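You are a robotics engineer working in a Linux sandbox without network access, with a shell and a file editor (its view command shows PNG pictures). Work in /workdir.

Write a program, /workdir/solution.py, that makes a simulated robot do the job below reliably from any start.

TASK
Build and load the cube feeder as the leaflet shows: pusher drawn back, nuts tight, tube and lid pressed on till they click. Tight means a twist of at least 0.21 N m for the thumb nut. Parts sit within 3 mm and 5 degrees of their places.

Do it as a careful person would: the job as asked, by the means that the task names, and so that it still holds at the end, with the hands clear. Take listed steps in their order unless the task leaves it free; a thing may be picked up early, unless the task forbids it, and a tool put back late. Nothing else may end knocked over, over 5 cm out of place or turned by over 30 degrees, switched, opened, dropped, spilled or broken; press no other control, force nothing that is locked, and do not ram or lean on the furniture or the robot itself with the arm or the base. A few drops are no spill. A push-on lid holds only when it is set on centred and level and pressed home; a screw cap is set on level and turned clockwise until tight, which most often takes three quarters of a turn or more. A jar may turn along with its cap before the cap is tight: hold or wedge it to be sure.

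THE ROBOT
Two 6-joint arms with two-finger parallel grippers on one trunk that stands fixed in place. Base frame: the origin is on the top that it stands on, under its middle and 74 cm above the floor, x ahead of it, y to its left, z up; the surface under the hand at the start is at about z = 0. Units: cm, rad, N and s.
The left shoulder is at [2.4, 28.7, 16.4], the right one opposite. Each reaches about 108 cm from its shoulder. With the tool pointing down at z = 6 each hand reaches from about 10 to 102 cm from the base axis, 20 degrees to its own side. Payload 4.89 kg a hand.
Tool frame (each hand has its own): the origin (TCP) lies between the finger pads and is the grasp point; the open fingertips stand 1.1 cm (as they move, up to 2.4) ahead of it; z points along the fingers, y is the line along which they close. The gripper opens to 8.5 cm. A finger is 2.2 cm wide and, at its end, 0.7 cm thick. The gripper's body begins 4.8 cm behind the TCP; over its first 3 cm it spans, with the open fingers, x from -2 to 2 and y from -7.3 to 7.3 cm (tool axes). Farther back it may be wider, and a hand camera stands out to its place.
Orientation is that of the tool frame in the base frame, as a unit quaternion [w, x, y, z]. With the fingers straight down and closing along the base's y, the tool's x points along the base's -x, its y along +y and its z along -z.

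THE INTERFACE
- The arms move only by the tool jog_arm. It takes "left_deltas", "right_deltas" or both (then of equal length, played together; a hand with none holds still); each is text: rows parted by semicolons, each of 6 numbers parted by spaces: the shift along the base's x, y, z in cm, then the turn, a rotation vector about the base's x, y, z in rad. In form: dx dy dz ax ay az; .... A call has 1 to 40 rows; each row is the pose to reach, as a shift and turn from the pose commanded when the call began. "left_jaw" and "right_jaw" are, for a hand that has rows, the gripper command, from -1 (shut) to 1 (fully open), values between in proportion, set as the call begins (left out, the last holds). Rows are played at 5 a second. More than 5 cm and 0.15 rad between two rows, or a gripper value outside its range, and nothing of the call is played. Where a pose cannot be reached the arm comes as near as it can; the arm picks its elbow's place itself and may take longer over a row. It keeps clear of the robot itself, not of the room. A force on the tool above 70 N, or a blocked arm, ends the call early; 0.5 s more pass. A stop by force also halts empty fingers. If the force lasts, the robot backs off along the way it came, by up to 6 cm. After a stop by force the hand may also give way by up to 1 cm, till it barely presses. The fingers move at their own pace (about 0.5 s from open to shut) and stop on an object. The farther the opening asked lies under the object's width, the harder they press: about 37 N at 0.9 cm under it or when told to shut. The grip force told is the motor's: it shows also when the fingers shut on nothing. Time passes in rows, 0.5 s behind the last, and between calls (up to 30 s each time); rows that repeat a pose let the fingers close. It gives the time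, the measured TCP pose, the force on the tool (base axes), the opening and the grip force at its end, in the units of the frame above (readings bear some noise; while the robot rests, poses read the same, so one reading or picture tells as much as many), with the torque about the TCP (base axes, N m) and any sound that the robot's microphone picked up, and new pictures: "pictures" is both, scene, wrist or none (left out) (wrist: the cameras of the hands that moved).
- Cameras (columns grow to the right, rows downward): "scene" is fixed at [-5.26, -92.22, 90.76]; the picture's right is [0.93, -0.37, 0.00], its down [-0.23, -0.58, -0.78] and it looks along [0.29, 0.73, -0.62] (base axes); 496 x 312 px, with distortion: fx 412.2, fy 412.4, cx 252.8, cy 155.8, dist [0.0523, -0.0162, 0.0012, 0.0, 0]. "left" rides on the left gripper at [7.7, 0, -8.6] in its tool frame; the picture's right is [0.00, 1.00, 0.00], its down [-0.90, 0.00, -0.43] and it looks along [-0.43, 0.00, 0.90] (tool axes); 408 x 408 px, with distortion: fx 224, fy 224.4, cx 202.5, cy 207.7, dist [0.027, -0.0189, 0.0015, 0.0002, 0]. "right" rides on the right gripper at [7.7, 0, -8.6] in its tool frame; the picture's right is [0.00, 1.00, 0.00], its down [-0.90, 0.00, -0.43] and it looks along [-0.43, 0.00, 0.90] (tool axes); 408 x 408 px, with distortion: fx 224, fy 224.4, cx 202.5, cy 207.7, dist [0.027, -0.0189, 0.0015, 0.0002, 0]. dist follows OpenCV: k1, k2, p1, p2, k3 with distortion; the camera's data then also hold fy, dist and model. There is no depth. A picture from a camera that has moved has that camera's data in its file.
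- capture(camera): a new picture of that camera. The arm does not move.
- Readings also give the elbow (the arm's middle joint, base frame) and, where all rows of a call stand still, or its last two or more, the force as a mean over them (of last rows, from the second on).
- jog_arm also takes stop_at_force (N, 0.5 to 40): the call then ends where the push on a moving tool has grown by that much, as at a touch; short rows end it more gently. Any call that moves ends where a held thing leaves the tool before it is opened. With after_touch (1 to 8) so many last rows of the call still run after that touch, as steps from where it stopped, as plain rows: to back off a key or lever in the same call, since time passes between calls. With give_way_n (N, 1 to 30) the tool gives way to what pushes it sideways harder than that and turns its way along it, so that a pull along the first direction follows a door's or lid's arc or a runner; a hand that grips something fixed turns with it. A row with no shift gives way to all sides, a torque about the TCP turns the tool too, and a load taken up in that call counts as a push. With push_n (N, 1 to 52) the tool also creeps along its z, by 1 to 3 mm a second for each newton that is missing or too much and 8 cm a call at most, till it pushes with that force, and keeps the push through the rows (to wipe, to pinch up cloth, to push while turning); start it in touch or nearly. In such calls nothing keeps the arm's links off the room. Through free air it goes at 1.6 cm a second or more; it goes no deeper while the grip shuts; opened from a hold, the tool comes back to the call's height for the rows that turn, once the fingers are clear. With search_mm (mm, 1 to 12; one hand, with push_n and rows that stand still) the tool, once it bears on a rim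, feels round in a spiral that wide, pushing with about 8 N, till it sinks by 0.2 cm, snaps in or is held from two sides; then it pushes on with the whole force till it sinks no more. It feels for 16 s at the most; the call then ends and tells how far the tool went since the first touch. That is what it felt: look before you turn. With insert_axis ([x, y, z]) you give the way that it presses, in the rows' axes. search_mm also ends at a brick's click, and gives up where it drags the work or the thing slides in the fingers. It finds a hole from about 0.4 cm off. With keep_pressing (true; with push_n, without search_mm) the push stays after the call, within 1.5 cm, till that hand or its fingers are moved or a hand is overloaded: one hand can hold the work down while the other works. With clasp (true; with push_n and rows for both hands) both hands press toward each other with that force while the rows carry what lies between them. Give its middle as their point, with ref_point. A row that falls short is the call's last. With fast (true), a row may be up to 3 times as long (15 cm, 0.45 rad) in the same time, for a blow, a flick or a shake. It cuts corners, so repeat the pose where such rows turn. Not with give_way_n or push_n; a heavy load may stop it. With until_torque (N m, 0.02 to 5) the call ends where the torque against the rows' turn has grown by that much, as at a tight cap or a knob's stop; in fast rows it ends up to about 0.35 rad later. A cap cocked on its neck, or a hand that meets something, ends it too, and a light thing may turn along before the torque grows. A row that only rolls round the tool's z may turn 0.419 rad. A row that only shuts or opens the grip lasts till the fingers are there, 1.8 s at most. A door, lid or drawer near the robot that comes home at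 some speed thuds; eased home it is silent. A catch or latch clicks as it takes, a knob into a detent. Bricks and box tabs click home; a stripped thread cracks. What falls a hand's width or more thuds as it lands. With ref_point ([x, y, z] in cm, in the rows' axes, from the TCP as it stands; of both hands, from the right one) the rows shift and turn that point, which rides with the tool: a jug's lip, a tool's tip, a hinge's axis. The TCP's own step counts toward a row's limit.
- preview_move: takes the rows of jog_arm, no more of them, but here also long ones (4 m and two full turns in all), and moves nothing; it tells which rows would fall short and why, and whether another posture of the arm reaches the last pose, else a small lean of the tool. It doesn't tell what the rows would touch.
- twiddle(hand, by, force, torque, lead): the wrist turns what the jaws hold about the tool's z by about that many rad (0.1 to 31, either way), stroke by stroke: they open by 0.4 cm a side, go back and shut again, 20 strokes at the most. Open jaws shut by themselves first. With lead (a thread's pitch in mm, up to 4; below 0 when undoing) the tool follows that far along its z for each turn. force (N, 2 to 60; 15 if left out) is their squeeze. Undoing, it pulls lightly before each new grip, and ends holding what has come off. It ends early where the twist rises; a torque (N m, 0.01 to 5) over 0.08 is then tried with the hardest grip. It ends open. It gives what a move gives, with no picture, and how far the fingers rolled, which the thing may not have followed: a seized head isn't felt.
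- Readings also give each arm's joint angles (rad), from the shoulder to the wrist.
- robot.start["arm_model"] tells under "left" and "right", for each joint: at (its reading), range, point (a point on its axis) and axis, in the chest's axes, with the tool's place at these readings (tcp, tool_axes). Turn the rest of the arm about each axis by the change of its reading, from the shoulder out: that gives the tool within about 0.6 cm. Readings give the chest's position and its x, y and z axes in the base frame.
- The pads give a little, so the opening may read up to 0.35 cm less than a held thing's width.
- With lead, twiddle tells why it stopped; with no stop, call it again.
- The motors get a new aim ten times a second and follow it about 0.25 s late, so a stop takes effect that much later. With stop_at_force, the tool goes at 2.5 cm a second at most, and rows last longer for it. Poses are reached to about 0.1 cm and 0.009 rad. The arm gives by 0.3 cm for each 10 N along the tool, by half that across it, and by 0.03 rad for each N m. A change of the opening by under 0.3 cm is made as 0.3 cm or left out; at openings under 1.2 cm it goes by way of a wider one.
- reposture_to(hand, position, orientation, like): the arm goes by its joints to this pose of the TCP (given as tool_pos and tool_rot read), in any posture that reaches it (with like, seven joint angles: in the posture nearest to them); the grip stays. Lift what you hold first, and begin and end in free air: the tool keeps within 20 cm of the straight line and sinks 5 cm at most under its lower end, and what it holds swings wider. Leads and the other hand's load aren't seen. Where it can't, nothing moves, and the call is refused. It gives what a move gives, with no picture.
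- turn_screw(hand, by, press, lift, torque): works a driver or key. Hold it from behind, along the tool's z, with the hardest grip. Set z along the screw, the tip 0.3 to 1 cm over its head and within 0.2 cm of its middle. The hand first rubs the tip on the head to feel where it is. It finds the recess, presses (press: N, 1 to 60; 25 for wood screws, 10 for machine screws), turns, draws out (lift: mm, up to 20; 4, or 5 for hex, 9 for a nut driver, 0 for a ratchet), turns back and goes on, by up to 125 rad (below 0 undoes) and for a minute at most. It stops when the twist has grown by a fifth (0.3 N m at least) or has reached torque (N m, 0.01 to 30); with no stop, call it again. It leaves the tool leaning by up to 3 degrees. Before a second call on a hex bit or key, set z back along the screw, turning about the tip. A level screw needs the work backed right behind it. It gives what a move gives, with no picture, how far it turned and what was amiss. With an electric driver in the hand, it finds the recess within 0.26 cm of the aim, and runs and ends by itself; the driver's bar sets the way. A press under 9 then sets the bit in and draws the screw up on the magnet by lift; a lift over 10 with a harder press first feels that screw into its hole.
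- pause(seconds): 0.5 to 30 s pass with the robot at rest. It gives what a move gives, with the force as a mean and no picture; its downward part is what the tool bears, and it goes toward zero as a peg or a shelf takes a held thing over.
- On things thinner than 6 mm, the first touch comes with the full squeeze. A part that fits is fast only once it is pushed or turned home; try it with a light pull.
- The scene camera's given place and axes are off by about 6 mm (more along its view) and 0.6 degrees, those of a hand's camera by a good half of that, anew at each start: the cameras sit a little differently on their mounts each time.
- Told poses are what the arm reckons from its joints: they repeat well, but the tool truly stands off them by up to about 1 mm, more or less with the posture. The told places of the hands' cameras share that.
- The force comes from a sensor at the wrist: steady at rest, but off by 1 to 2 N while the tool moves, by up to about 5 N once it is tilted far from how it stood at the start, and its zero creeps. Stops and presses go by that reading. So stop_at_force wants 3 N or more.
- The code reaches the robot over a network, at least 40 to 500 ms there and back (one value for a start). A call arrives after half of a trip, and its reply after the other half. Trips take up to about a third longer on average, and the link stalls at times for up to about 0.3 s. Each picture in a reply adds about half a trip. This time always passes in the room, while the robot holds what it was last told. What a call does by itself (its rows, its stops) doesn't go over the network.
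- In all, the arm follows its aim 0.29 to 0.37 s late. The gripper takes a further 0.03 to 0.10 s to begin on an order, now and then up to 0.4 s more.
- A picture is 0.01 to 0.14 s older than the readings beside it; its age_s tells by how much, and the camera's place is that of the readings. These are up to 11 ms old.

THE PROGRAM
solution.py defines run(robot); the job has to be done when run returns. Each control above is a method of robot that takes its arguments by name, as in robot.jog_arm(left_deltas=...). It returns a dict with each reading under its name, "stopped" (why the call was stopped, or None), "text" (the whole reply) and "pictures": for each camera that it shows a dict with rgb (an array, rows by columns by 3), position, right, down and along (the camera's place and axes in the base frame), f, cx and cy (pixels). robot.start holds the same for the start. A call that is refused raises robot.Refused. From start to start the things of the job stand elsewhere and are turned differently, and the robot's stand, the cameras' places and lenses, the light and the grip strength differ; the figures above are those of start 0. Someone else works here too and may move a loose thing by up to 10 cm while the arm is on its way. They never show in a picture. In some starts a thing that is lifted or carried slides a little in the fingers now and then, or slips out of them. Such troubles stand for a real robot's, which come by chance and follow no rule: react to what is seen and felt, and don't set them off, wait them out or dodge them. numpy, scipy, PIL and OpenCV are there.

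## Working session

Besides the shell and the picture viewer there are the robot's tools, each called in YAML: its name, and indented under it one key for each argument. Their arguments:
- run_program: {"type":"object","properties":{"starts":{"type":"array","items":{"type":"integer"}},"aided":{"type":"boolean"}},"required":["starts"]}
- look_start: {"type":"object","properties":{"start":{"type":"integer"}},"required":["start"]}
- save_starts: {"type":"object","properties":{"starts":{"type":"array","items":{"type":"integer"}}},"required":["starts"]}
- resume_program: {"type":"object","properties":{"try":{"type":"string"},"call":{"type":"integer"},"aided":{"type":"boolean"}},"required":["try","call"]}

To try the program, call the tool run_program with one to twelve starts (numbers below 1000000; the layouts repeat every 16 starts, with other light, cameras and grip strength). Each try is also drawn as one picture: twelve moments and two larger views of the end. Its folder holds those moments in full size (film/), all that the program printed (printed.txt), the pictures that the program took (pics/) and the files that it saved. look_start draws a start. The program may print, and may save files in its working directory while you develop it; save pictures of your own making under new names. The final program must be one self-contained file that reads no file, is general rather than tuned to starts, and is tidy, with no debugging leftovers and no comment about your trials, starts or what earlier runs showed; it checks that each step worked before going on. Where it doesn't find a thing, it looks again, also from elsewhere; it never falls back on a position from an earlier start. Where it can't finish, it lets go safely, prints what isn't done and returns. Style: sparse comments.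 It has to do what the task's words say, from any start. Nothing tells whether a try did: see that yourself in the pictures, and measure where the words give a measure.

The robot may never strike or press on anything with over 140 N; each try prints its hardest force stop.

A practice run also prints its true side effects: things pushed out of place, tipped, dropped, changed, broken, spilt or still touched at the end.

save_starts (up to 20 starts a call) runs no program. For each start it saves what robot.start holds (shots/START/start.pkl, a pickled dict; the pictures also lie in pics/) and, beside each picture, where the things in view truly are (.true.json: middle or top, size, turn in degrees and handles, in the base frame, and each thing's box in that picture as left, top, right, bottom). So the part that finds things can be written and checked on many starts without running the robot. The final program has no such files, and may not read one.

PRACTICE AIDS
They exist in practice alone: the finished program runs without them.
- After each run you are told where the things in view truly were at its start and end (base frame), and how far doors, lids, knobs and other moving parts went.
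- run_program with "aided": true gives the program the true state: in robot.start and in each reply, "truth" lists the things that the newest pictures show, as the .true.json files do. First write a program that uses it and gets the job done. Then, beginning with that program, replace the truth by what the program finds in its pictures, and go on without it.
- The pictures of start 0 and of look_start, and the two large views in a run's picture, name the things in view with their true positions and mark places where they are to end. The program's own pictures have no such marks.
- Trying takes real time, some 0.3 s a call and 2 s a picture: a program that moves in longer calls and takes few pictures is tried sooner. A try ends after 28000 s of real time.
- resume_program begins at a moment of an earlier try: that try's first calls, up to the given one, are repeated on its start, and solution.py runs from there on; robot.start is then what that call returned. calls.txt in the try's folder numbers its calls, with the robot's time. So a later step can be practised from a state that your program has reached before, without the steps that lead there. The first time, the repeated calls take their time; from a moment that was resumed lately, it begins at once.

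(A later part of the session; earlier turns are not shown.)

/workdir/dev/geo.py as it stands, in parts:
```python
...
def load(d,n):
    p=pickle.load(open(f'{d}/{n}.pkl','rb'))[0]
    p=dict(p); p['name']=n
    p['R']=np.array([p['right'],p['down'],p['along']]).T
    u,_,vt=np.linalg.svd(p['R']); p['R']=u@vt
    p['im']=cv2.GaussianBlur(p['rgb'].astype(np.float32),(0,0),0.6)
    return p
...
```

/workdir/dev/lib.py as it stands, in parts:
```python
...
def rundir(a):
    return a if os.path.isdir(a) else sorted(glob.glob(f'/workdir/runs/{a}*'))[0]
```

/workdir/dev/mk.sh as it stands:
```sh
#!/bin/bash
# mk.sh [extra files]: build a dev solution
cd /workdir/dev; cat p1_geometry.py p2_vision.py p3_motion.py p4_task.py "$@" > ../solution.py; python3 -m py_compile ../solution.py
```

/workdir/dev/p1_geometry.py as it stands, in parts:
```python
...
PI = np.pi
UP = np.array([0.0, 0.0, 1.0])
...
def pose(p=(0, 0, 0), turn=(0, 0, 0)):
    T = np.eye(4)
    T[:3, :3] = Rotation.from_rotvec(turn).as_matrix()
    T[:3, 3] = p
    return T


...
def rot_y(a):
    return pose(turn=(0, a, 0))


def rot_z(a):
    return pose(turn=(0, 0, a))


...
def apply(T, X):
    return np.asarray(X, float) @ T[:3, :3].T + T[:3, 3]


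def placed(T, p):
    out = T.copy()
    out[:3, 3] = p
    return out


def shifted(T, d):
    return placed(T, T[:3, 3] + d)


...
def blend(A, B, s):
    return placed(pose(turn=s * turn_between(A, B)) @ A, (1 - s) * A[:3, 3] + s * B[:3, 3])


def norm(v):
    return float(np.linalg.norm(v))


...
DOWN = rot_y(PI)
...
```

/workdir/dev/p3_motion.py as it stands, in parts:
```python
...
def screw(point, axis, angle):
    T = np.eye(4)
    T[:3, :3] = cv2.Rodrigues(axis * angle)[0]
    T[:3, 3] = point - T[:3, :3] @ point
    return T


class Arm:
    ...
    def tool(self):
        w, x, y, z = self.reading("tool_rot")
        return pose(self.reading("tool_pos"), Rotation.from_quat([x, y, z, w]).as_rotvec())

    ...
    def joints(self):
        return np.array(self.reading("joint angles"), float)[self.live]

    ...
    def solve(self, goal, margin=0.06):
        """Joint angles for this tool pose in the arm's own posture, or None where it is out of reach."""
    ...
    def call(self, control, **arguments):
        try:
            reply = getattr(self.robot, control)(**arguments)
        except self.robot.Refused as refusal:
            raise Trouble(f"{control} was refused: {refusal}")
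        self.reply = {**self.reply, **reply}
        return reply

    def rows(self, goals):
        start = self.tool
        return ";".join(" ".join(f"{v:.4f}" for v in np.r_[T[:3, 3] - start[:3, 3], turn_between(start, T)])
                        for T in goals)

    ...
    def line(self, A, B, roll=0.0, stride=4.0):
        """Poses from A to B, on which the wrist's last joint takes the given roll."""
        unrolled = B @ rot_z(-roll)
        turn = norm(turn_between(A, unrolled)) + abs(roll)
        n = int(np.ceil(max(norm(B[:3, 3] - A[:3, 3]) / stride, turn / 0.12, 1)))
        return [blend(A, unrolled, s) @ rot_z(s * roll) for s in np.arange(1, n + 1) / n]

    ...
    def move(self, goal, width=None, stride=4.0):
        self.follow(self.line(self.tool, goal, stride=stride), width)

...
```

```bash
cd /workdir/dev && cat > x2.py <<'E'
def run(robot):
    arms={s:Arm(robot,s) for s in('left','right')}
    print(arms['right'].points.round(1).tolist(),arms['right'].axes.round(2).tolist())
    arm=arms['left']; arm.move(placed(DOWN,(40,44,30)))
    def test(arm,T,tag):
        arm.reply={**arm.reply}
        mid=shifted(T,12*UP)
        r=arm.call('preview_move',**{arm.side+'_deltas':arm.rows([blend(arm.tool,mid,.5),mid,T])})
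        q=arm.solve(T,0.0)
        print(tag,None if q is None else q.round(2).tolist(),'|',r['text'].replace('\n',' ')[:260])
    arm=arms['right']
    for x,y in ((23.6,-35.1),(21,-36),(19,-37),(17,-38),(20,-28),(16,-22),(14,-10),(24,-45)):
        for yaw in (0,2.5,-2.5):
            test(arm,placed(rot_z(yaw)@DOWN,(x,y,3.8)),(x,y,yaw))
    for lean in (.6,1.0,1.25):
        for az in (0,1.57,3.14,-1.57):
            test(arm,placed(rot_z(az)@rot_y(lean)@DOWN,(34,-24,4)),('lean',lean,az))
    arm.move(placed(DOWN,(40,-44,30))); arm=arms['left']; arm.reply={**arm.reply,**arms['right'].reply}
    arm.move(placed(DOWN,(36,0,25)))
    for x,y in ((23.6,-35.1),(19,-37),(20,-20)):
        for yaw in (0,1.5,-1.5):
            test(arm,placed(rot_z(yaw)@DOWN,(x,y,3.8)),('left',x,y,yaw))
E
cat > nodbg.py <<'E'

E
./mk.sh x2.py
```

```text
(no output)
```

run_program:
  starts: [10]

```text
start 10: the program ran to its end; ended at 10 s after 48 calls; force stops 0; side effects: none; picture: runs/013_start10/film.png
truly, at the start (base frame, cm): feeder base middle [37.0, -5.0, 3.8], turned -90.0 degrees; pusher middle [41.1, 8.3, 3.7], turned -8.0 degrees; bridge plate middle [27.9, 17.1, 2.1], turned -109.0 degrees; test cube middle [23.6, -35.1, 1.3], turned -125.0 degrees; test cube middle [38.0, -22.4, 2.5], turned -81.0 degrees; test cube middle [27.3, -17.9, 2.5], turned -5.0 degrees; thumb nut middle [26.0, 7.9, 2.0], turned -17.0 degrees; thumb nut middle [41.6, 24.0, 1.2], turned 27.0 degrees; cube tube middle [49.6, -10.1, 4.5], turned 173.0 degrees; tube lid middle [28.8, -28.4, 2.5], turned -93.0 degrees; feeder leaflet middle [63.0, -5.0, 13.3], turned -90.0 degrees; blue plug middle [50.8, 32.7, 0.7], turned -176.0 degrees; blue plug middle [54.2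, 32.7, 0.7], turned -15.0 degrees; green plug middle [47.2, 32.7, 0.7], turned -5.0 degrees; green plug middle [43.8, 32.7, 0.7], turned -64.0 degrees; white plug middle [40.2, 32.7, 0.7], turned -5.0 degrees
truly, at the end (base frame, cm): feeder base middle [37.0, -5.0, 3.8], turned -90.0 degrees; pusher middle [41.1, 8.3, 3.7], turned -8.0 degrees; bridge plate middle [27.9, 17.1, 2.1], turned -109.0 degrees; test cube middle [23.6, -35.1, 1.3], turned -125.0 degrees; test cube middle [38.0, -22.4, 2.5], turned -81.0 degrees; test cube middle [27.3, -17.9, 2.5], turned -5.0 degrees; thumb nut middle [26.0, 7.9, 2.0], turned -17.0 degrees; thumb nut middle [41.6, 24.0, 1.2], turned 27.0 degrees; cube tube middle [49.6, -10.1, 4.5], turned 173.0 degrees; tube lid middle [28.8, -28.4, 2.5], turned -93.0 degrees; feeder kit board middle [37.0, -5.0, 0.6], turned -90.0 degrees; feeder leaflet middle [63.0, -5.0, 13.3], turned -90.0 degrees; green t-shirt middle [34.0, -59.3, 2.5], its own corners (two of the hem, then the upper outer ends) [[37.8, -60.8, 0.2], [33.7, -55.9, 3.9], [31.8, -48.6, 1.8], [39.2, -69.8, 0.1]], the middle of its top edge [22.1, -54.0, 0.5], 23% lying open; white plug middle [36.8, 32.7, 0.7], turned -64.0 degrees; red plug middle [33.2, 32.7, 0.7], turned -4.0 degrees; white plug middle [40.2, 32.7, 0.7], turned -5.0 degrees
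5] rad about the base axes)
('lean', 1.25, -1.57) [-0.67, 0.21, 2.63, 1.77, 0.73, 0.38] | every row is in reach
('left', 23.6, -35.1, 0) [1.18, 0.86, 1.14, 2.0, 1.57, 1.18] | left hand would fall short: row 2, 3 (row 2: the arm would meet the other arm; short by 6.0 cm and 0.0 rad; no clear posture reaches the last pose from here; it does with the tool turned by [0.0, 0.524, 0.0] rad about the base axes)
('left', 23.6, -35.1, 1.5) [1.18, 0.86, 1.14, 2.0, 1.57, 2.68] | left hand would fall short: row 2, 3 (row 2: the arm would meet the other arm; short by 7.4 cm and 0.297 rad; no clear posture reaches the last pose from here)
('left', 23.6, -35.1, -1.5) [1.18, 0.86, 1.13, 1.99, 1.57, -0.32] | left hand would fall short: row 2, 3 (row 2: the arm would meet the other arm; short by 8.0 cm and 0.314 rad; no clear posture reaches the last pose from here; it does with the tool turned by [0.175, 0.192, 0.0] rad about the base axes)
('left', 19, -37, 0) [1.24, 0.88, 1.09, 1.97, 1.57, 1.24] | left hand would fall short: row 2, 3 (row 2: the arm would meet the other arm; short by 12.9 cm and 0.0 rad; no clear posture reaches the last pose from here)
('left', 19, -37, 1.5) [1.24, 0.88, 1.09, 1.97, 1.57, 2.74] | left hand would fall short: row 2, 3 (row 2: the arm would meet the other arm; short by 12.3 cm and 0.436 rad; no clear posture reaches the last pose from here)
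('left', 19, -37, -1.5) [1.24, 0.88, 1.09, 1.97, 1.57, -0.26] | left hand would fall short: row 2, 3 (row 2: the arm would meet the other arm; short by 14.6 cm and 0.524 rad; no clear posture reaches the last pose from here)
('left', 20, -20, 0) [1.14, 0.54, 1.72, 2.26, 1.57, 1.14] | left hand would fall short: row 2, 3 (row 2: the arm would meet the other arm; short by 0.7 cm and 0.0 rad; no clear posture reaches the last pose from here; it does with the tool turned by [-0.262, 0.0, 0.0] rad about the base axes)
('left', 20, -20, 1.5) [1.14, 0.54, 1.72, 2.26, 1.57, 2.64] | left hand would fall short: row 2, 3 (row 2: the arm would meet the other arm; short by 0.5 cm and 0.017 rad; no clear posture reaches the last pose from here; it does with the tool turned by [0.017, 0.262, 0.0] rad about the base axes)
('left', 20, -20, -1.5) [1.14, 0.54, 1.72, 2.26, 1.57, -0.36] | left hand would fall short: row 2, 3 (row 2: the arm would meet the other arm; short by 2.3 cm and 0.122 rad; no clear posture reaches the last pose from here; it does with the tool turned by [-0.017, 0.262, 0.0] rad about the base axes)
```

```bash
cd /workdir/runs; cat 013*/printed.txt | cut -c1-330
```

```text
[[6.0, -42.0, 16.4], [3.9, -28.4, 16.4], [5.5, -41.4, 58.9], [44.1, -35.4, 54.9], [42.1, -22.8, 54.9], [52.0, -21.3, 44.9]] [[0.0, 0.0, 1.0], [-0.15, 0.99, 0.0], [-0.15, 0.99, 0.0], [0.15, -0.99, 0.0], [-0.99, -0.15, 0.0], [-0.0, -0.0, -1.0]]
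(23.6, -35.1, 0) [-0.42, -0.88, 2.86, 1.98, 1.57, -0.41] | right hand would fall short: row 3 (row 3: the arm would meet the robot's body; short by 10.8 cm and 0.0 rad; no clear posture reaches the last pose from here; it does with the tool turned by [-0.192, 0.192, 0.0] rad about the base axes)
(23.6, -35.1, 2.5) [-0.42, -0.88, 2.86, 1.98, 1.57, -2.92] | right hand would fall short: row 3 (row 3: the arm would meet the robot's body; short by 8.4 cm and 0.0 rad; no clear posture reaches the last pose from here; it does with the tool turned by [-0.209, 0.157, 0.0] rad about the base axes)
(23.6, -35.1, -2.5) [-0.41, -0.87, 2.86, 1.98, 1.57, 2.09] | right hand would fall short: row 2, 3 (row 2: the arm would meet the robot's body; short by 1.2 cm and 0.087 rad; no clear posture reaches the last pose from here; it does with the tool turned by [-0.209, -0.157, 0.0] rad about the base axes)
(21, -36, 0) None | right hand would fall short: row 2, 3 (row 2: the arm would meet the robot's body; short by 1.6 cm and 0.0 rad; no clear posture reaches the last pose from here; it does with the tool turned by [-0.367, 0.367, 0.0] rad about the base axes)
(21, -36, 2.5) None | right hand would fall short: row 3 (row 3: the arm would meet the robot's body; short by 12.0 cm and 0.0 rad; no clear posture reaches the last pose from here; it does with the tool turned by [-0.262, -0.035, 0.0] rad about the base axes)
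(21, -36, -2.5) None | right hand would fall short: row 2, 3 (row 2: the arm would meet the robot's body; short by 4.0 cm and 0.262 rad; no clear posture reaches the last pose from here; it does with the tool turned by [-0.419, -0.314, 0.0] rad about the base axes)
(19, -37, 0) [-0.93, -1.65, 2.83, 1.18, 1.57, -0.93] | right hand would fall short: row 2, 3 (row 2: the arm would meet the robot's body; short by 4.2 cm and 0.0 rad; no clear posture reaches the last pose from here)
(19, -37, 2.5) [-0.92, -1.65, 2.83, 1.18, 1.57, 2.86] | right hand would fall short: row 2, 3 (row 2: the arm would meet the robot's body; short by 3.4 cm and 0.209 rad; no clear posture reaches the last pose from here)
(19, -37, -2.5) [-0.92, -1.65, 2.83, 1.18, 1.57, 1.58] | right hand would fall short: row 2, 3 (row 2: the arm would meet the robot's body; short by 6.3 cm and 0.401 rad; no clear posture reaches the last pose from here; it does with the tool turned by [-0.314, 0.419, 0.0] rad about the base axes)
(17, -38, 0) None | right hand would fall short: row 2, 3 (row 2: the arm would meet the robot's body; short by 6.5 cm and 0.0 rad; no clear posture reaches the last pose from here)
(17, -38, 2.5) None | right hand would fall short: row 2, 3 (row 2: the arm would meet the robot's body; short by 6.5 cm and 0.384 rad; no clear posture reaches the last pose from here)
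(17, -38, -2.5) None | right hand would fall short: row 2, 3 (row 2: the arm would meet the robot's body; short by 8.5 cm and 0.506 rad; no clear posture reaches the last pose from here; it does with the tool turned by [-0.524, 0.07, 0.0] rad about the base axes)
(20, -28, 0) [0.04, -0.78, 2.85, 2.06, 1.57, 0.04] | right hand would fall short: row 3 (row 3: the arm would meet the robot's body; short by 10.5 cm and 0.0 rad; no clear posture reaches the last pose from here; it does with the tool turned by [-0.262, 0.0, 0.0] rad about the base axes)
(20, -28, 2.5) [0.04, -0.78, 2.85, 2.06, 1.57, -2.46] | right hand would fall short: row 3 (row 3: the arm would meet the robot's body; short by 3.4 cm and 0.0 rad; no clear posture reaches the last pose from here; it does with the tool turned by [-0.157, -0.209, 0.0] rad about the base axes)
(20, -28, -2.5) [0.04, -0.78, 2.85, 2.06, 1.57, 2.54] | right hand would fall short: row 3 (row 3: the arm would meet the robot's body; short by 3.4 cm and 0.0 rad; no clear posture reaches the last pose from here; it does with the tool turned by [-0.262, 0.035, 0.0] rad about the base axes)
(16, -22, 0) [0.47, -0.57, 2.81, 2.24, 1.57, 0.47] | right hand would fall short: row 3 (row 3: the arm would meet the robot's body; short by 1.8 cm and 0.0 rad; no clear posture reaches the last pose from here; it does with the tool turned by [-0.262, 0.0, 0.0] rad about the base axes)
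(16, -22, 2.5) [0.46, -0.57, 2.81, 2.23, 1.57, -2.04] | right hand would fall short: row 3 (row 3: the arm would meet the robot's body; short by 1.8 cm and 0.0 rad; no clear posture reaches the last pose from here; it does with the tool turned by [0.035, -0.262, 0.0] rad about the base axes)
(16, -22, -2.5) [0.46, -0.57, 2.81, 2.23, 1.57, 2.96] | right hand would fall short: row 3 (row 3: the arm would meet the robot's body; short by 1.8 cm and 0.0 rad; no clear posture reaches the last pose from here; it does with the tool turned by [-0.035, -0.262, 0.0] rad about the base axes)
(14, -10, 0) [0.91, -0.1, 2.57, 2.47, 1.57, 0.91] | every row is in reach
(14, -10, 2.5) [0.91, -0.1, 2.57, 2.47, 1.57, -1.59] | every row is in reach
(14, -10, -2.5) [0.91, -0.1, 2.57, 2.47, 1.57, -2.88] | right hand would fall short: row 2, 3 (row 2: joint 6 at its end (1 is at the shoulder); short by 4.0 cm and 0.244 rad; another posture of the arm reaches the last pose)
(24, -45, 0) [-0.99, -0.95, 2.86, 1.91, 1.57, -0.99] | right hand would fall short: row 2, 3 (row 2: the arm would meet the robot's body; short by 1.6 cm and 0.0 rad; no clear posture reaches the last pose from here; it does with the tool turned by [0.0, 0.262, 0.0] rad about the base axes)
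(24, -45, 2.5) [-0.99, -0.95, 2.86, 1.91, 1.57, 2.79] | right hand would fall short: row 2, 3 (row 2: joint 6 at its end (1 is at the shoulder); short by 3.3 cm and 0.209 rad; no clear posture reaches the last pose from here; it does with the tool turned by [-0.035, 0.262, 0.0] rad about the base axes)
(24, -45, -2.5) None | right hand would fall short: row 2, 3 (row 2: the arm would meet the robot's body; short by 3.0 cm and 0.192 rad; no clear posture reaches the last pose from here; it does with the tool turned by [-0.262, 0.035, 0.0] rad about the base axes)
('lean', 0.6, 0) [0.11, 0.19, 2.19, 1.79, 1.51, 0.09] | every row is in reach
('lean', 0.6, 1.57) [0.52, 0.16, 2.33, 2.16, 2.08, -0.96] | every row is in reach
('lean', 0.6, 3.14) None | right hand would fall short: row 3 (row 3: the arm would meet the robot's body; short by 9.1 cm and 0.0 rad; another posture of the arm reaches the last pose)
('lean', 0.6, -1.57) [-0.34, -0.17, 2.7, 2.31, 1.01, 1.17] | every row is in reach
('lean', 1.0, 0) [0.09, 0.45, 1.97, 1.42, 1.49, 0.05] | every row is in reach
('lean', 1.0, 1.57) [0.65, 0.38, 2.15, 1.77, 2.3, -0.61] | every row is in reach
('lean', 1.0, 3.14) None | right hand would fall short: row 2, 3 (row 2: the arm would meet the robot's body; short by 2.4 cm and 0.314 rad; another posture of the arm reaches the last pose)
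('lean', 1.0, -1.57) [-0.58, 0.0, 2.69, 1.99, 0.79, 0.69] | every row is in reach
('lean', 1.25, 0) [0.09, 0.61, 1.84, 1.2, 1.49, 0.03] | every row is in reach
('lean', 1.25, 1.57) [0.7, 0.53, 2.02, 1.46, 2.38, -0.36] | every row is in reach
('lean', 1.25, 3.14) None | right hand would fall short: row 2, 3 (row 2: the arm would meet the robot's body; short by 2.0 cm and 0.262 rad; no clear posture reaches the last pose from here; it does with the tool turned by [-0.052, -0.192, -0.175] rad about the base axes)
('lean', 1.25, -1.57) [-0.67, 0.21, 2.63, 1.77, 0.73, 0.38] | every row is in reach
('left', 23.6, -35.1, 0) [1.18, 0.86, 1.14, 2.0, 1.57, 1.18] | left hand would fall short: row 2, 3 (row 2: the arm would meet the other arm; short by 6.0 cm and 0.0 rad; no clear posture reaches the last pose from here; it does with the tool turned by [0.0, 0.524, 0.0] rad about the base axes)
('left', 23.6, -35.1, 1.5) [1.18, 0.86, 1.14, 2.0, 1.57, 2.68] | left hand would fall short: row 2, 3 (row 2: the arm would meet the other arm; short by 7.4 cm and 0.297 rad; no clear posture reaches the last pose from here)
('left', 23.6, -35.1, -1.5) [1.18, 0.86, 1.13, 1.99, 1.57, -0.32] | left hand would fall short: row 2, 3 (row 2: the arm would meet the other arm; short by 8.0 cm and 0.314 rad; no clear posture reaches the last pose from here; it does with the tool turned by [0.175, 0.192, 0.0] rad about the base axes)
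('left', 19, -37, 0) [1.24, 0.88, 1.09, 1.97, 1.57, 1.24] | left hand would fall short: row 2, 3 (row 2: the arm would meet the other arm; short by 12.9 cm and 0.0 rad; no clear posture reaches the last pose from here)
('left', 19, -37, 1.5) [1.24, 0.88, 1.09, 1.97, 1.57, 2.74] | left hand would fall short: row 2, 3 (row 2: the arm would meet the other arm; short by 12.3 cm and 0.436 rad; no clear posture reaches the last pose from here)
('left', 19, -37, -1.5) [1.24, 0.88, 1.09, 1.97, 1.57, -0.26] | left hand would fall short: row 2, 3 (row 2: the arm would meet the other arm; short by 14.6 cm and 0.524 rad; no clear posture reaches the last pose from here)
('left', 20, -20, 0) [1.14, 0.54, 1.72, 2.26, 1.57, 1.14] | left hand would fall short: row 2, 3 (row 2: the arm would meet the other arm; short by 0.7 cm and 0.0 rad; no clear posture reaches the last pose from here; it does with the tool turned by [-0.262, 0.0, 0.0] rad about the base axes)
('left', 20, -20, 1.5) [1.14, 0.54, 1.72, 2.26, 1.57, 2.64] | left hand would fall short: row 2, 3 (row 2: the arm would meet the other arm; short by 0.5 cm and 0.017 rad; no clear posture reaches the last pose from here; it does with the tool turned by [0.017, 0.262, 0.0] rad about the base axes)
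('left', 20, -20, -1.5) [1.14, 0.54, 1.72, 2.26, 1.57, -0.36] | left hand would fall short: row 2, 3 (row 2: the arm would meet the other arm; short by 2.3 cm and 0.122 rad; no clear posture reaches the last pose from here; it does with the tool turned by [-0.017, 0.262, 0.0] rad about the base axes)
```

```bash
cd /workdir/dev && cat > x2.py <<'E'
import pickle
def run(robot):
    arms={s:Arm(robot,s) for s in('left','right')}; rng=np.random.default_rng(1); out=[]
    for side,other,N in (('right','left',520),('left','right',200)):
        arm=arms[side]; o=arms[other]; o.reply=arm.reply={**arm.reply,**o.reply} if side=='left' else arm.reply
        o.move(placed(DOWN,(40,o.sign*44,30))); arm.reply=o.reply; arm.move(placed(DOWN,(40,arm.sign*20,25))); n=0
        while n<N:
            p=np.array([rng.uniform(12,40),arm.sign*rng.uniform(-25,48),rng.choice([3,4,8,14,25])])
            lean=rng.choice([0,.2,.4,.6,.8,1.0,1.2]); az=rng.uniform(-PI,PI)
            T=placed(pose(turn=(lean*np.cos(az),lean*np.sin(az),0))@rot_z(rng.uniform(-PI,PI))@DOWN,p)
            q=arm.solve(T,0.02)
            if q is None or (q[2]<2.3 and p[1]*arm.sign>-5 and rng.random()<.8) or (p[1]*arm.sign<-5 and rng.random()<.5): continue
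            roll=arm.roll_sign*(q[-1]-arm.joints[-1]); high=placed(T,(*((p[:2]+arm.tool[:2,3])/2),25))
            path=arm.line(arm.tool,high,roll); path=path[len(path)%3::3]+[high,T]
            try: r=arm.call('preview_move',**{side+'_deltas':arm.rows(path)})
            except Trouble as e: print(e); continue
            out.append((side,T,q,len(path),r['text'])); n+=1
    pickle.dump((out,{k:v for k,v in robot.start.items() if k!='pictures'}),open('prev.pkl','wb'))
E
./mk.sh x2.py
```

```text
(no output)
```

run_program:
  starts: [21]

```text
start 21: the program ran to its end; ended at 244 s after 724 calls; force stops 0; side effects: none; picture: runs/014_start21/film.png
truly, at the start (base frame, cm): feeder base middle [37.0, -15.0, 3.8], turned -90.0 degrees; pusher middle [39.6, 7.2, 3.7], turned -127.0 degrees; bridge plate middle [30.2, 16.1, 0.9], turned 96.0 degrees; test cube middle [31.9, -42.8, 2.5], turned -92.0 degrees; test cube middle [48.2, -11.5, 2.5], turned -63.0 degrees; test cube middle [44.0, -42.1, 2.5], turned 25.0 degrees; thumb nut middle [25.9, -4.8, 2.0], turned 16.0 degrees; thumb nut middle [22.2, 7.2, 1.5], turned 94.0 degrees; cube tube middle [46.8, -2.8, 4.5], turned -85.0 degrees; tube lid middle [50.1, -42.0, 2.2], turned 100.0 degrees; feeder leaflet middle [63.0, -14.2, 13.3], turned -91.0 degrees; blue plug middle [54.2, 22.7, 0.7], turned -15.0 degrees; blue plug middle [50.8, 22.7, 0.7], turned -176.0 degrees; green plug middle [47.2, 22.7, 0.7], turned -5.0 degrees; green plug middle [43.7, 22.7, 0.7], turned -64.0 degrees; blue lead middle [52.5, 34.5, 0.2]
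truly, at the end (base frame, cm): feeder base middle [37.0, -15.0, 3.8], turned -90.0 degrees; pusher middle [39.6, 7.2, 3.7], turned -127.0 degrees; bridge plate middle [30.2, 16.1, 0.9], turned 96.0 degrees; test cube middle [31.9, -42.8, 2.5], turned -92.0 degrees; test cube middle [48.2, -11.5, 2.5], turned -63.0 degrees; test cube middle [44.0, -42.1, 2.5], turned 25.0 degrees; thumb nut middle [25.9, -4.8, 2.0], turned 16.0 degrees; thumb nut middle [22.2, 7.2, 1.5], turned 94.0 degrees; cube tube middle [46.8, -2.8, 4.5], turned -85.0 degrees; tube lid middle [50.1, -42.0, 2.2], turned 100.0 degrees; white plug middle [40.2, 22.7, 0.7], turned -5.0 degrees; white plug middle [36.7, 22.7, 0.7], turned -64.0 degrees; green plug middle [43.7, 22.7, 0.7], turned -64.0 degrees; red plug middle [33.2, 22.7, 0.7], turned -4.0 degrees; green plug middle [47.2, 22.7, 0.7], turned -5.0 degrees; red plug middle [29.7, 22.7, 0.7], turned -84.0 degrees
```

```bash
cd /workdir/dev && cat > t5.py <<'E'
from lib import *
import re,collections
out,start=pickle.load(open(rundir('014')+'/prev.pkl','rb'))
class R: pass
rb=R(); rb.start=start; arms={s:Arm(rb,s) for s in('left','right')}
def links(arm,q):
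    T=np.eye(4); P=[]
    for point,axis,angle in zip(arm.points,arm.axes,q-arm.q0):
        P.append(apply(T,point)); T=T@screw(point,axis,angle)
    return np.array(P),T@arm.tool0
D=[]
for side,T,q,n,text in out:
    m=re.search(r'short: row ([\d, ]+)',text); bad=bool(m) and n in [int(x) for x in m.group(1).replace(',',' ').split()]
    why=re.search(r'\(row \d+: ([^;]*)',text).group(1) if m else ''
    D.append((side,T,q,bad,why,'no clear' in text,links(arms[side],q)[0],text))
print(collections.Counter((d[0],d[3],d[4][:40],d[5]) for d in D))
pickle.dump(D,open('D.pkl','wb'))
for lo in np.arange(2.0,2.9,.05):
    s=[d for d in D if lo<=d[2][2]<lo+.05 and 'other arm' not in d[4]]; print(round(lo,2),len(s),sum(d[3] for d in s),sum(d[5] for d in s))
print(sorted([(round(d[1][0,3]),round(d[1][1,3]*arms[d[0]].sign),round(d[1][2,3])) for d in D if d[3] and 'other arm' in d[4]]))
E
python3 t5.py
```

```text
Counter({('right', False, '', False): 381, ('left', False, '', False): 144, ('right', True, "the arm would meet the robot's body", True): 61, ('right', True, 'joint 6 at its end (1 is at the shoulder', False): 32, ('left', True, "the arm would meet the robot's body", True): 31, ('right', True, 'the arm would meet the other arm', True): 22, ('right', True, 'joint 6 at its end (1 is at the shoulder', True): 15, ('left', True, 'joint 6 at its end (1 is at the shoulder', False): 14, ('right', True, "the arm would meet the robot's body", False): 8, ('left', True, 'the arm would meet the other arm', True): 6, ('left', True, 'joint 6 at its end (1 is at the shoulder', True): 4, ('right', False, 'joint 6 at its end (1 is at the shoulder', False): 1, ('left', True, "the arm would meet the robot's body", False): 1})
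2.0 21 7 3
2.05 8 0 0
2.1 14 7 3
2.15 8 0 0
2.2 8 2 2
2.25 14 4 2
2.3 56 7 3
2.35 49 7 4
2.4 48 5 2
2.45 53 11 5
2.5 54 14 10
2.55 48 14 11
2.6 54 14 11
2.65 32 10 9
2.7 36 11 7
2.75 32 15 14
2.8 20 20 20
2.85 0 0 0
[(12, -20, 14), (12, -20, 25), (13, -24, 14), (13, -15, 8), (14, -23, 3), (14, -21, 8), (14, -13, 4), (15, -24, 3), (15, -20, 8), (16, -12, 4), (17, -23, 14), (17, -22, 8), (17, -20, 25), (17, -18, 3), (18, -19, 14), (18, -17, 3), (19, -19, 3), (20, -18, 14), (20, -11, 4), (21, -11, 14), (22, -15, 14), (23, -20, 14), (24, -10, 8), (26, -22, 8), (30, -7, 4), (31, -15, 3), (32, -24, 4), (38, -22, 4)]
```

```bash
cd /workdir/dev && cat > t6.py <<'E'
from lib import *
D=[d for d in pickle.load(open('D.pkl','rb')) if 'joint 6' not in d[4] and 'other arm' not in d[4] and (d[5] or not d[3])]
def seg(a,b,n=12): return np.linspace(a,b,n)
def feats(d):
    T,P=d[1],d[6]; off=P[1]-P[0]
    S=dict(base=seg(P[0]*(1,1,0),P[0]),sh=seg(P[0],P[1]),upper=seg(P[1],P[2]+off),pole=seg(np.array([0,0,0]),np.array([0,0,60.]),30),trunk=seg(np.array([0,0,0]),np.array([0,0,16.])),fore=seg(P[2],P[3]))
    M=dict(w1=seg(P[3],P[4]),w2=seg(P[4],P[5]),w3=seg(P[5],apply(T,(0,0,-14))),hand=seg(apply(T,(0,0,-14)),apply(T,(0,0,-3))),cam=apply(T,[(8,0,-10)]),kn=apply(T,[(0,6,-5),(0,-6,-5)]),tip=apply(T,[(0,4,0),(0,-4,0)]))
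    f={(s,m):np.linalg.norm(A[:,None]-B[None],axis=2).min() for s,A in S.items() for m,B in M.items() if not(s=='fore' and m in('w1','w2'))}
    f[('q3','')]=(3-d[2][2])*100
    for m in('w1','w2','w3'): f[('z',m)]=M[m][:,2].min()
    return f
F=[feats(d) for d in D]; bad=np.array([d[3] for d in D]); left=bad.copy(); print(len(D),bad.sum())
for it in range(7):
    best=None
    for k in F[0]:
        x=np.array([f[k] for f in F]); thr=x[~bad].min(); n=(left&(x<thr)).sum()
        if best is None or n>best[0]: best=(n,k,thr,x)
    if best[0]==0: break
    print(best[:3],np.sort(best[3][left&(best[3]<best[2])])[-3:].round(1)); left&=best[3]>=best[2]
for d,f,l in zip(D,F,left):
    if l: print(d[0],d[1][:3,3].round(0),d[2].round(2),sorted([(round(v,1),k) for k,v in f.items()])[:4])
E
python3 t6.py
```

```text
617 92
(np.int64(43), ('base', 'w2'), np.float64(19.50038011044054)) [19.5 19.5 19.5]
(np.int64(17), ('upper', 'kn'), np.float64(10.846150482880624)) [10.4 10.4 10.8]
(np.int64(8), ('base', 'tip'), np.float64(11.852265169895354)) [10.4 10.7 11.2]
(np.int64(7), ('fore', 'tip'), np.float64(15.582821987494691)) [14.5 14.8 15.5]
(np.int64(6), ('trunk', 'w2'), np.float64(7.171981652736651)) [5.2 5.2 6.8]
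(np.int64(4), ('base', 'w1'), np.float64(15.269734156472847)) [14.3 14.9 15. ]
(np.int64(2), ('sh', 'cam'), np.float64(10.332429944683964)) [5.2 8. ]
right [ 39. -45.  25.] [-1.32 -1.14  2.53  1.46  0.77 -2.62] [(np.float64(15.1), ('sh', 'kn')), (np.float64(15.1), ('upper', 'kn')), (np.float64(18.2), ('sh', 'tip')), (np.float64(18.2), ('upper', 'tip'))]
right [ 14. -22.  25.] [-0.24 -1.08  2.3   0.98  1.25 -2.83] [(np.float64(8.7), ('sh', 'tip')), (np.float64(8.7), ('upper', 'tip')), (np.float64(11.6), ('upper', 'kn')), (np.float64(12.1), ('sh', 'kn'))]
right [ 21. -47.  25.] [-1.32 -1.12  2.32  1.2   1.57  1.21] [(np.float64(9.8), ('sh', 'tip')), (np.float64(9.9), ('upper', 'tip')), (np.float64(13.7), ('upper', 'kn')), (np.float64(13.9), ('sh', 'kn'))]
right [12. 17. 14.] [ 1.61  0.62  2.01  3.23  2.69 -0.32] [(np.float64(1.9), ('pole', 'w1')), (np.float64(2.1), ('trunk', 'w1')), (np.float64(4.8), ('fore', 'cam')), (np.float64(7.8), ('pole', 'cam'))]
right [ 21. -26.  14.] [-0.38 -0.97  2.58  1.37  1.25  2.64] [(np.float64(10.9), ('sh', 'hand')), (np.float64(10.9), ('upper', 'hand')), (np.float64(11.3), ('sh', 'tip')), (np.float64(11.3), ('upper', 'tip'))]
```

```bash
cd /workdir/dev && cat > t7.py <<'E'
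from lib import *
D=[d for d in pickle.load(open('D.pkl','rb')) if 'joint 6' not in d[4] and (d[5] or not d[3])]
out,start=pickle.load(open(rundir('014')+'/prev.pkl','rb'))
class R: pass
rb=R(); rb.start=start; arms={s:Arm(rb,s) for s in('left','right')}
def links(arm,q):
    T=np.eye(4); P=[]
    for point,axis,angle in zip(arm.points,arm.axes,q-arm.q0):
        P.append(apply(T,point)); T=T@screw(point,axis,angle)
    return np.array(P)
PK={s:links(a,a.solve(placed(DOWN,(40,a.sign*44,30)))) for s,a in arms.items()}
def seg(a,b,n=12): return np.linspace(a,b,n)
def dist(A,B): return np.linalg.norm(A[:,None]-B[None],axis=2).min()
def chain(P): return np.vstack([seg(P[0]*(1,1,0),P[0]),seg(P[0],P[1]),seg(P[1],P[2]+P[1]-P[0])])
def feats(d):
    T,P=d[1],d[6]; O=PK['left' if d[0]=='right' else 'right']
    hand=apply(T,[(8,0,-10),(0,6,-5),(0,-6,-5),(0,4,0),(0,-4,0),(0,0,-14)]); wrist=np.vstack([seg(P[3],P[4]),seg(P[4],P[5])])
    pole=seg((0,0,0),(0,0,60.),30); col=seg(P[0]*(1,1,0),P[0])
    return [dist(wrist[12:],col),dist(wrist[:12],col),dist(hand,chain(P)),dist(hand,seg(P[2],P[3])),dist(np.vstack([hand,wrist]),pole),dist(wrist,chain(O)),dist(hand,chain(O)),dist(wrist,np.vstack([seg(O[2],O[3]),O[4:]]))]
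F=np.array([feats(d) for d in D]); bad=np.array([d[3] for d in D])
print('min over good',F[~bad].min(0).round(1))
for thr in ([19.8,16,12,13,10,18,13,16],[20,16.5,12.5,14,11,20,14,18]):
    rej=(F<thr); print(thr,'false ok',(bad&~rej.any(1)).sum(),'false reject',(~bad&rej.any(1)).sum(),(rej[~bad]).sum(0),'of',len(D))
    for d,f,l in zip(D,F,bad&~rej.any(1)):
        if l: print('  ',d[0],d[4][-12:],d[1][:3,3].round(0),d[2].round(2),f.round(1))
E
python3 t7.py
```

```text
min over good [19.5 15.3  9.6  5.5  5.4 13.2 10.  17.4]
[19.8, 16, 12, 13, 10, 18, 13, 16] false ok 1 false reject 98 [ 2 10 17 45 19 15  9  0] of 645
   right robot's body [ 39. -45.  25.] [-1.32 -1.14  2.53  1.46  0.77 -2.62] [27.9 24.8 15.1 23.5 42.1 64.6 75.  78.1]
[20, 16.5, 12.5, 14, 11, 20, 14, 18] false ok 1 false reject 134 [ 3 20 20 58 26 25 16  1] of 645
   right robot's body [ 39. -45.  25.] [-1.32 -1.14  2.53  1.46  0.77 -2.62] [27.9 24.8 15.1 23.5 42.1 64.6 75.  78.1]
```

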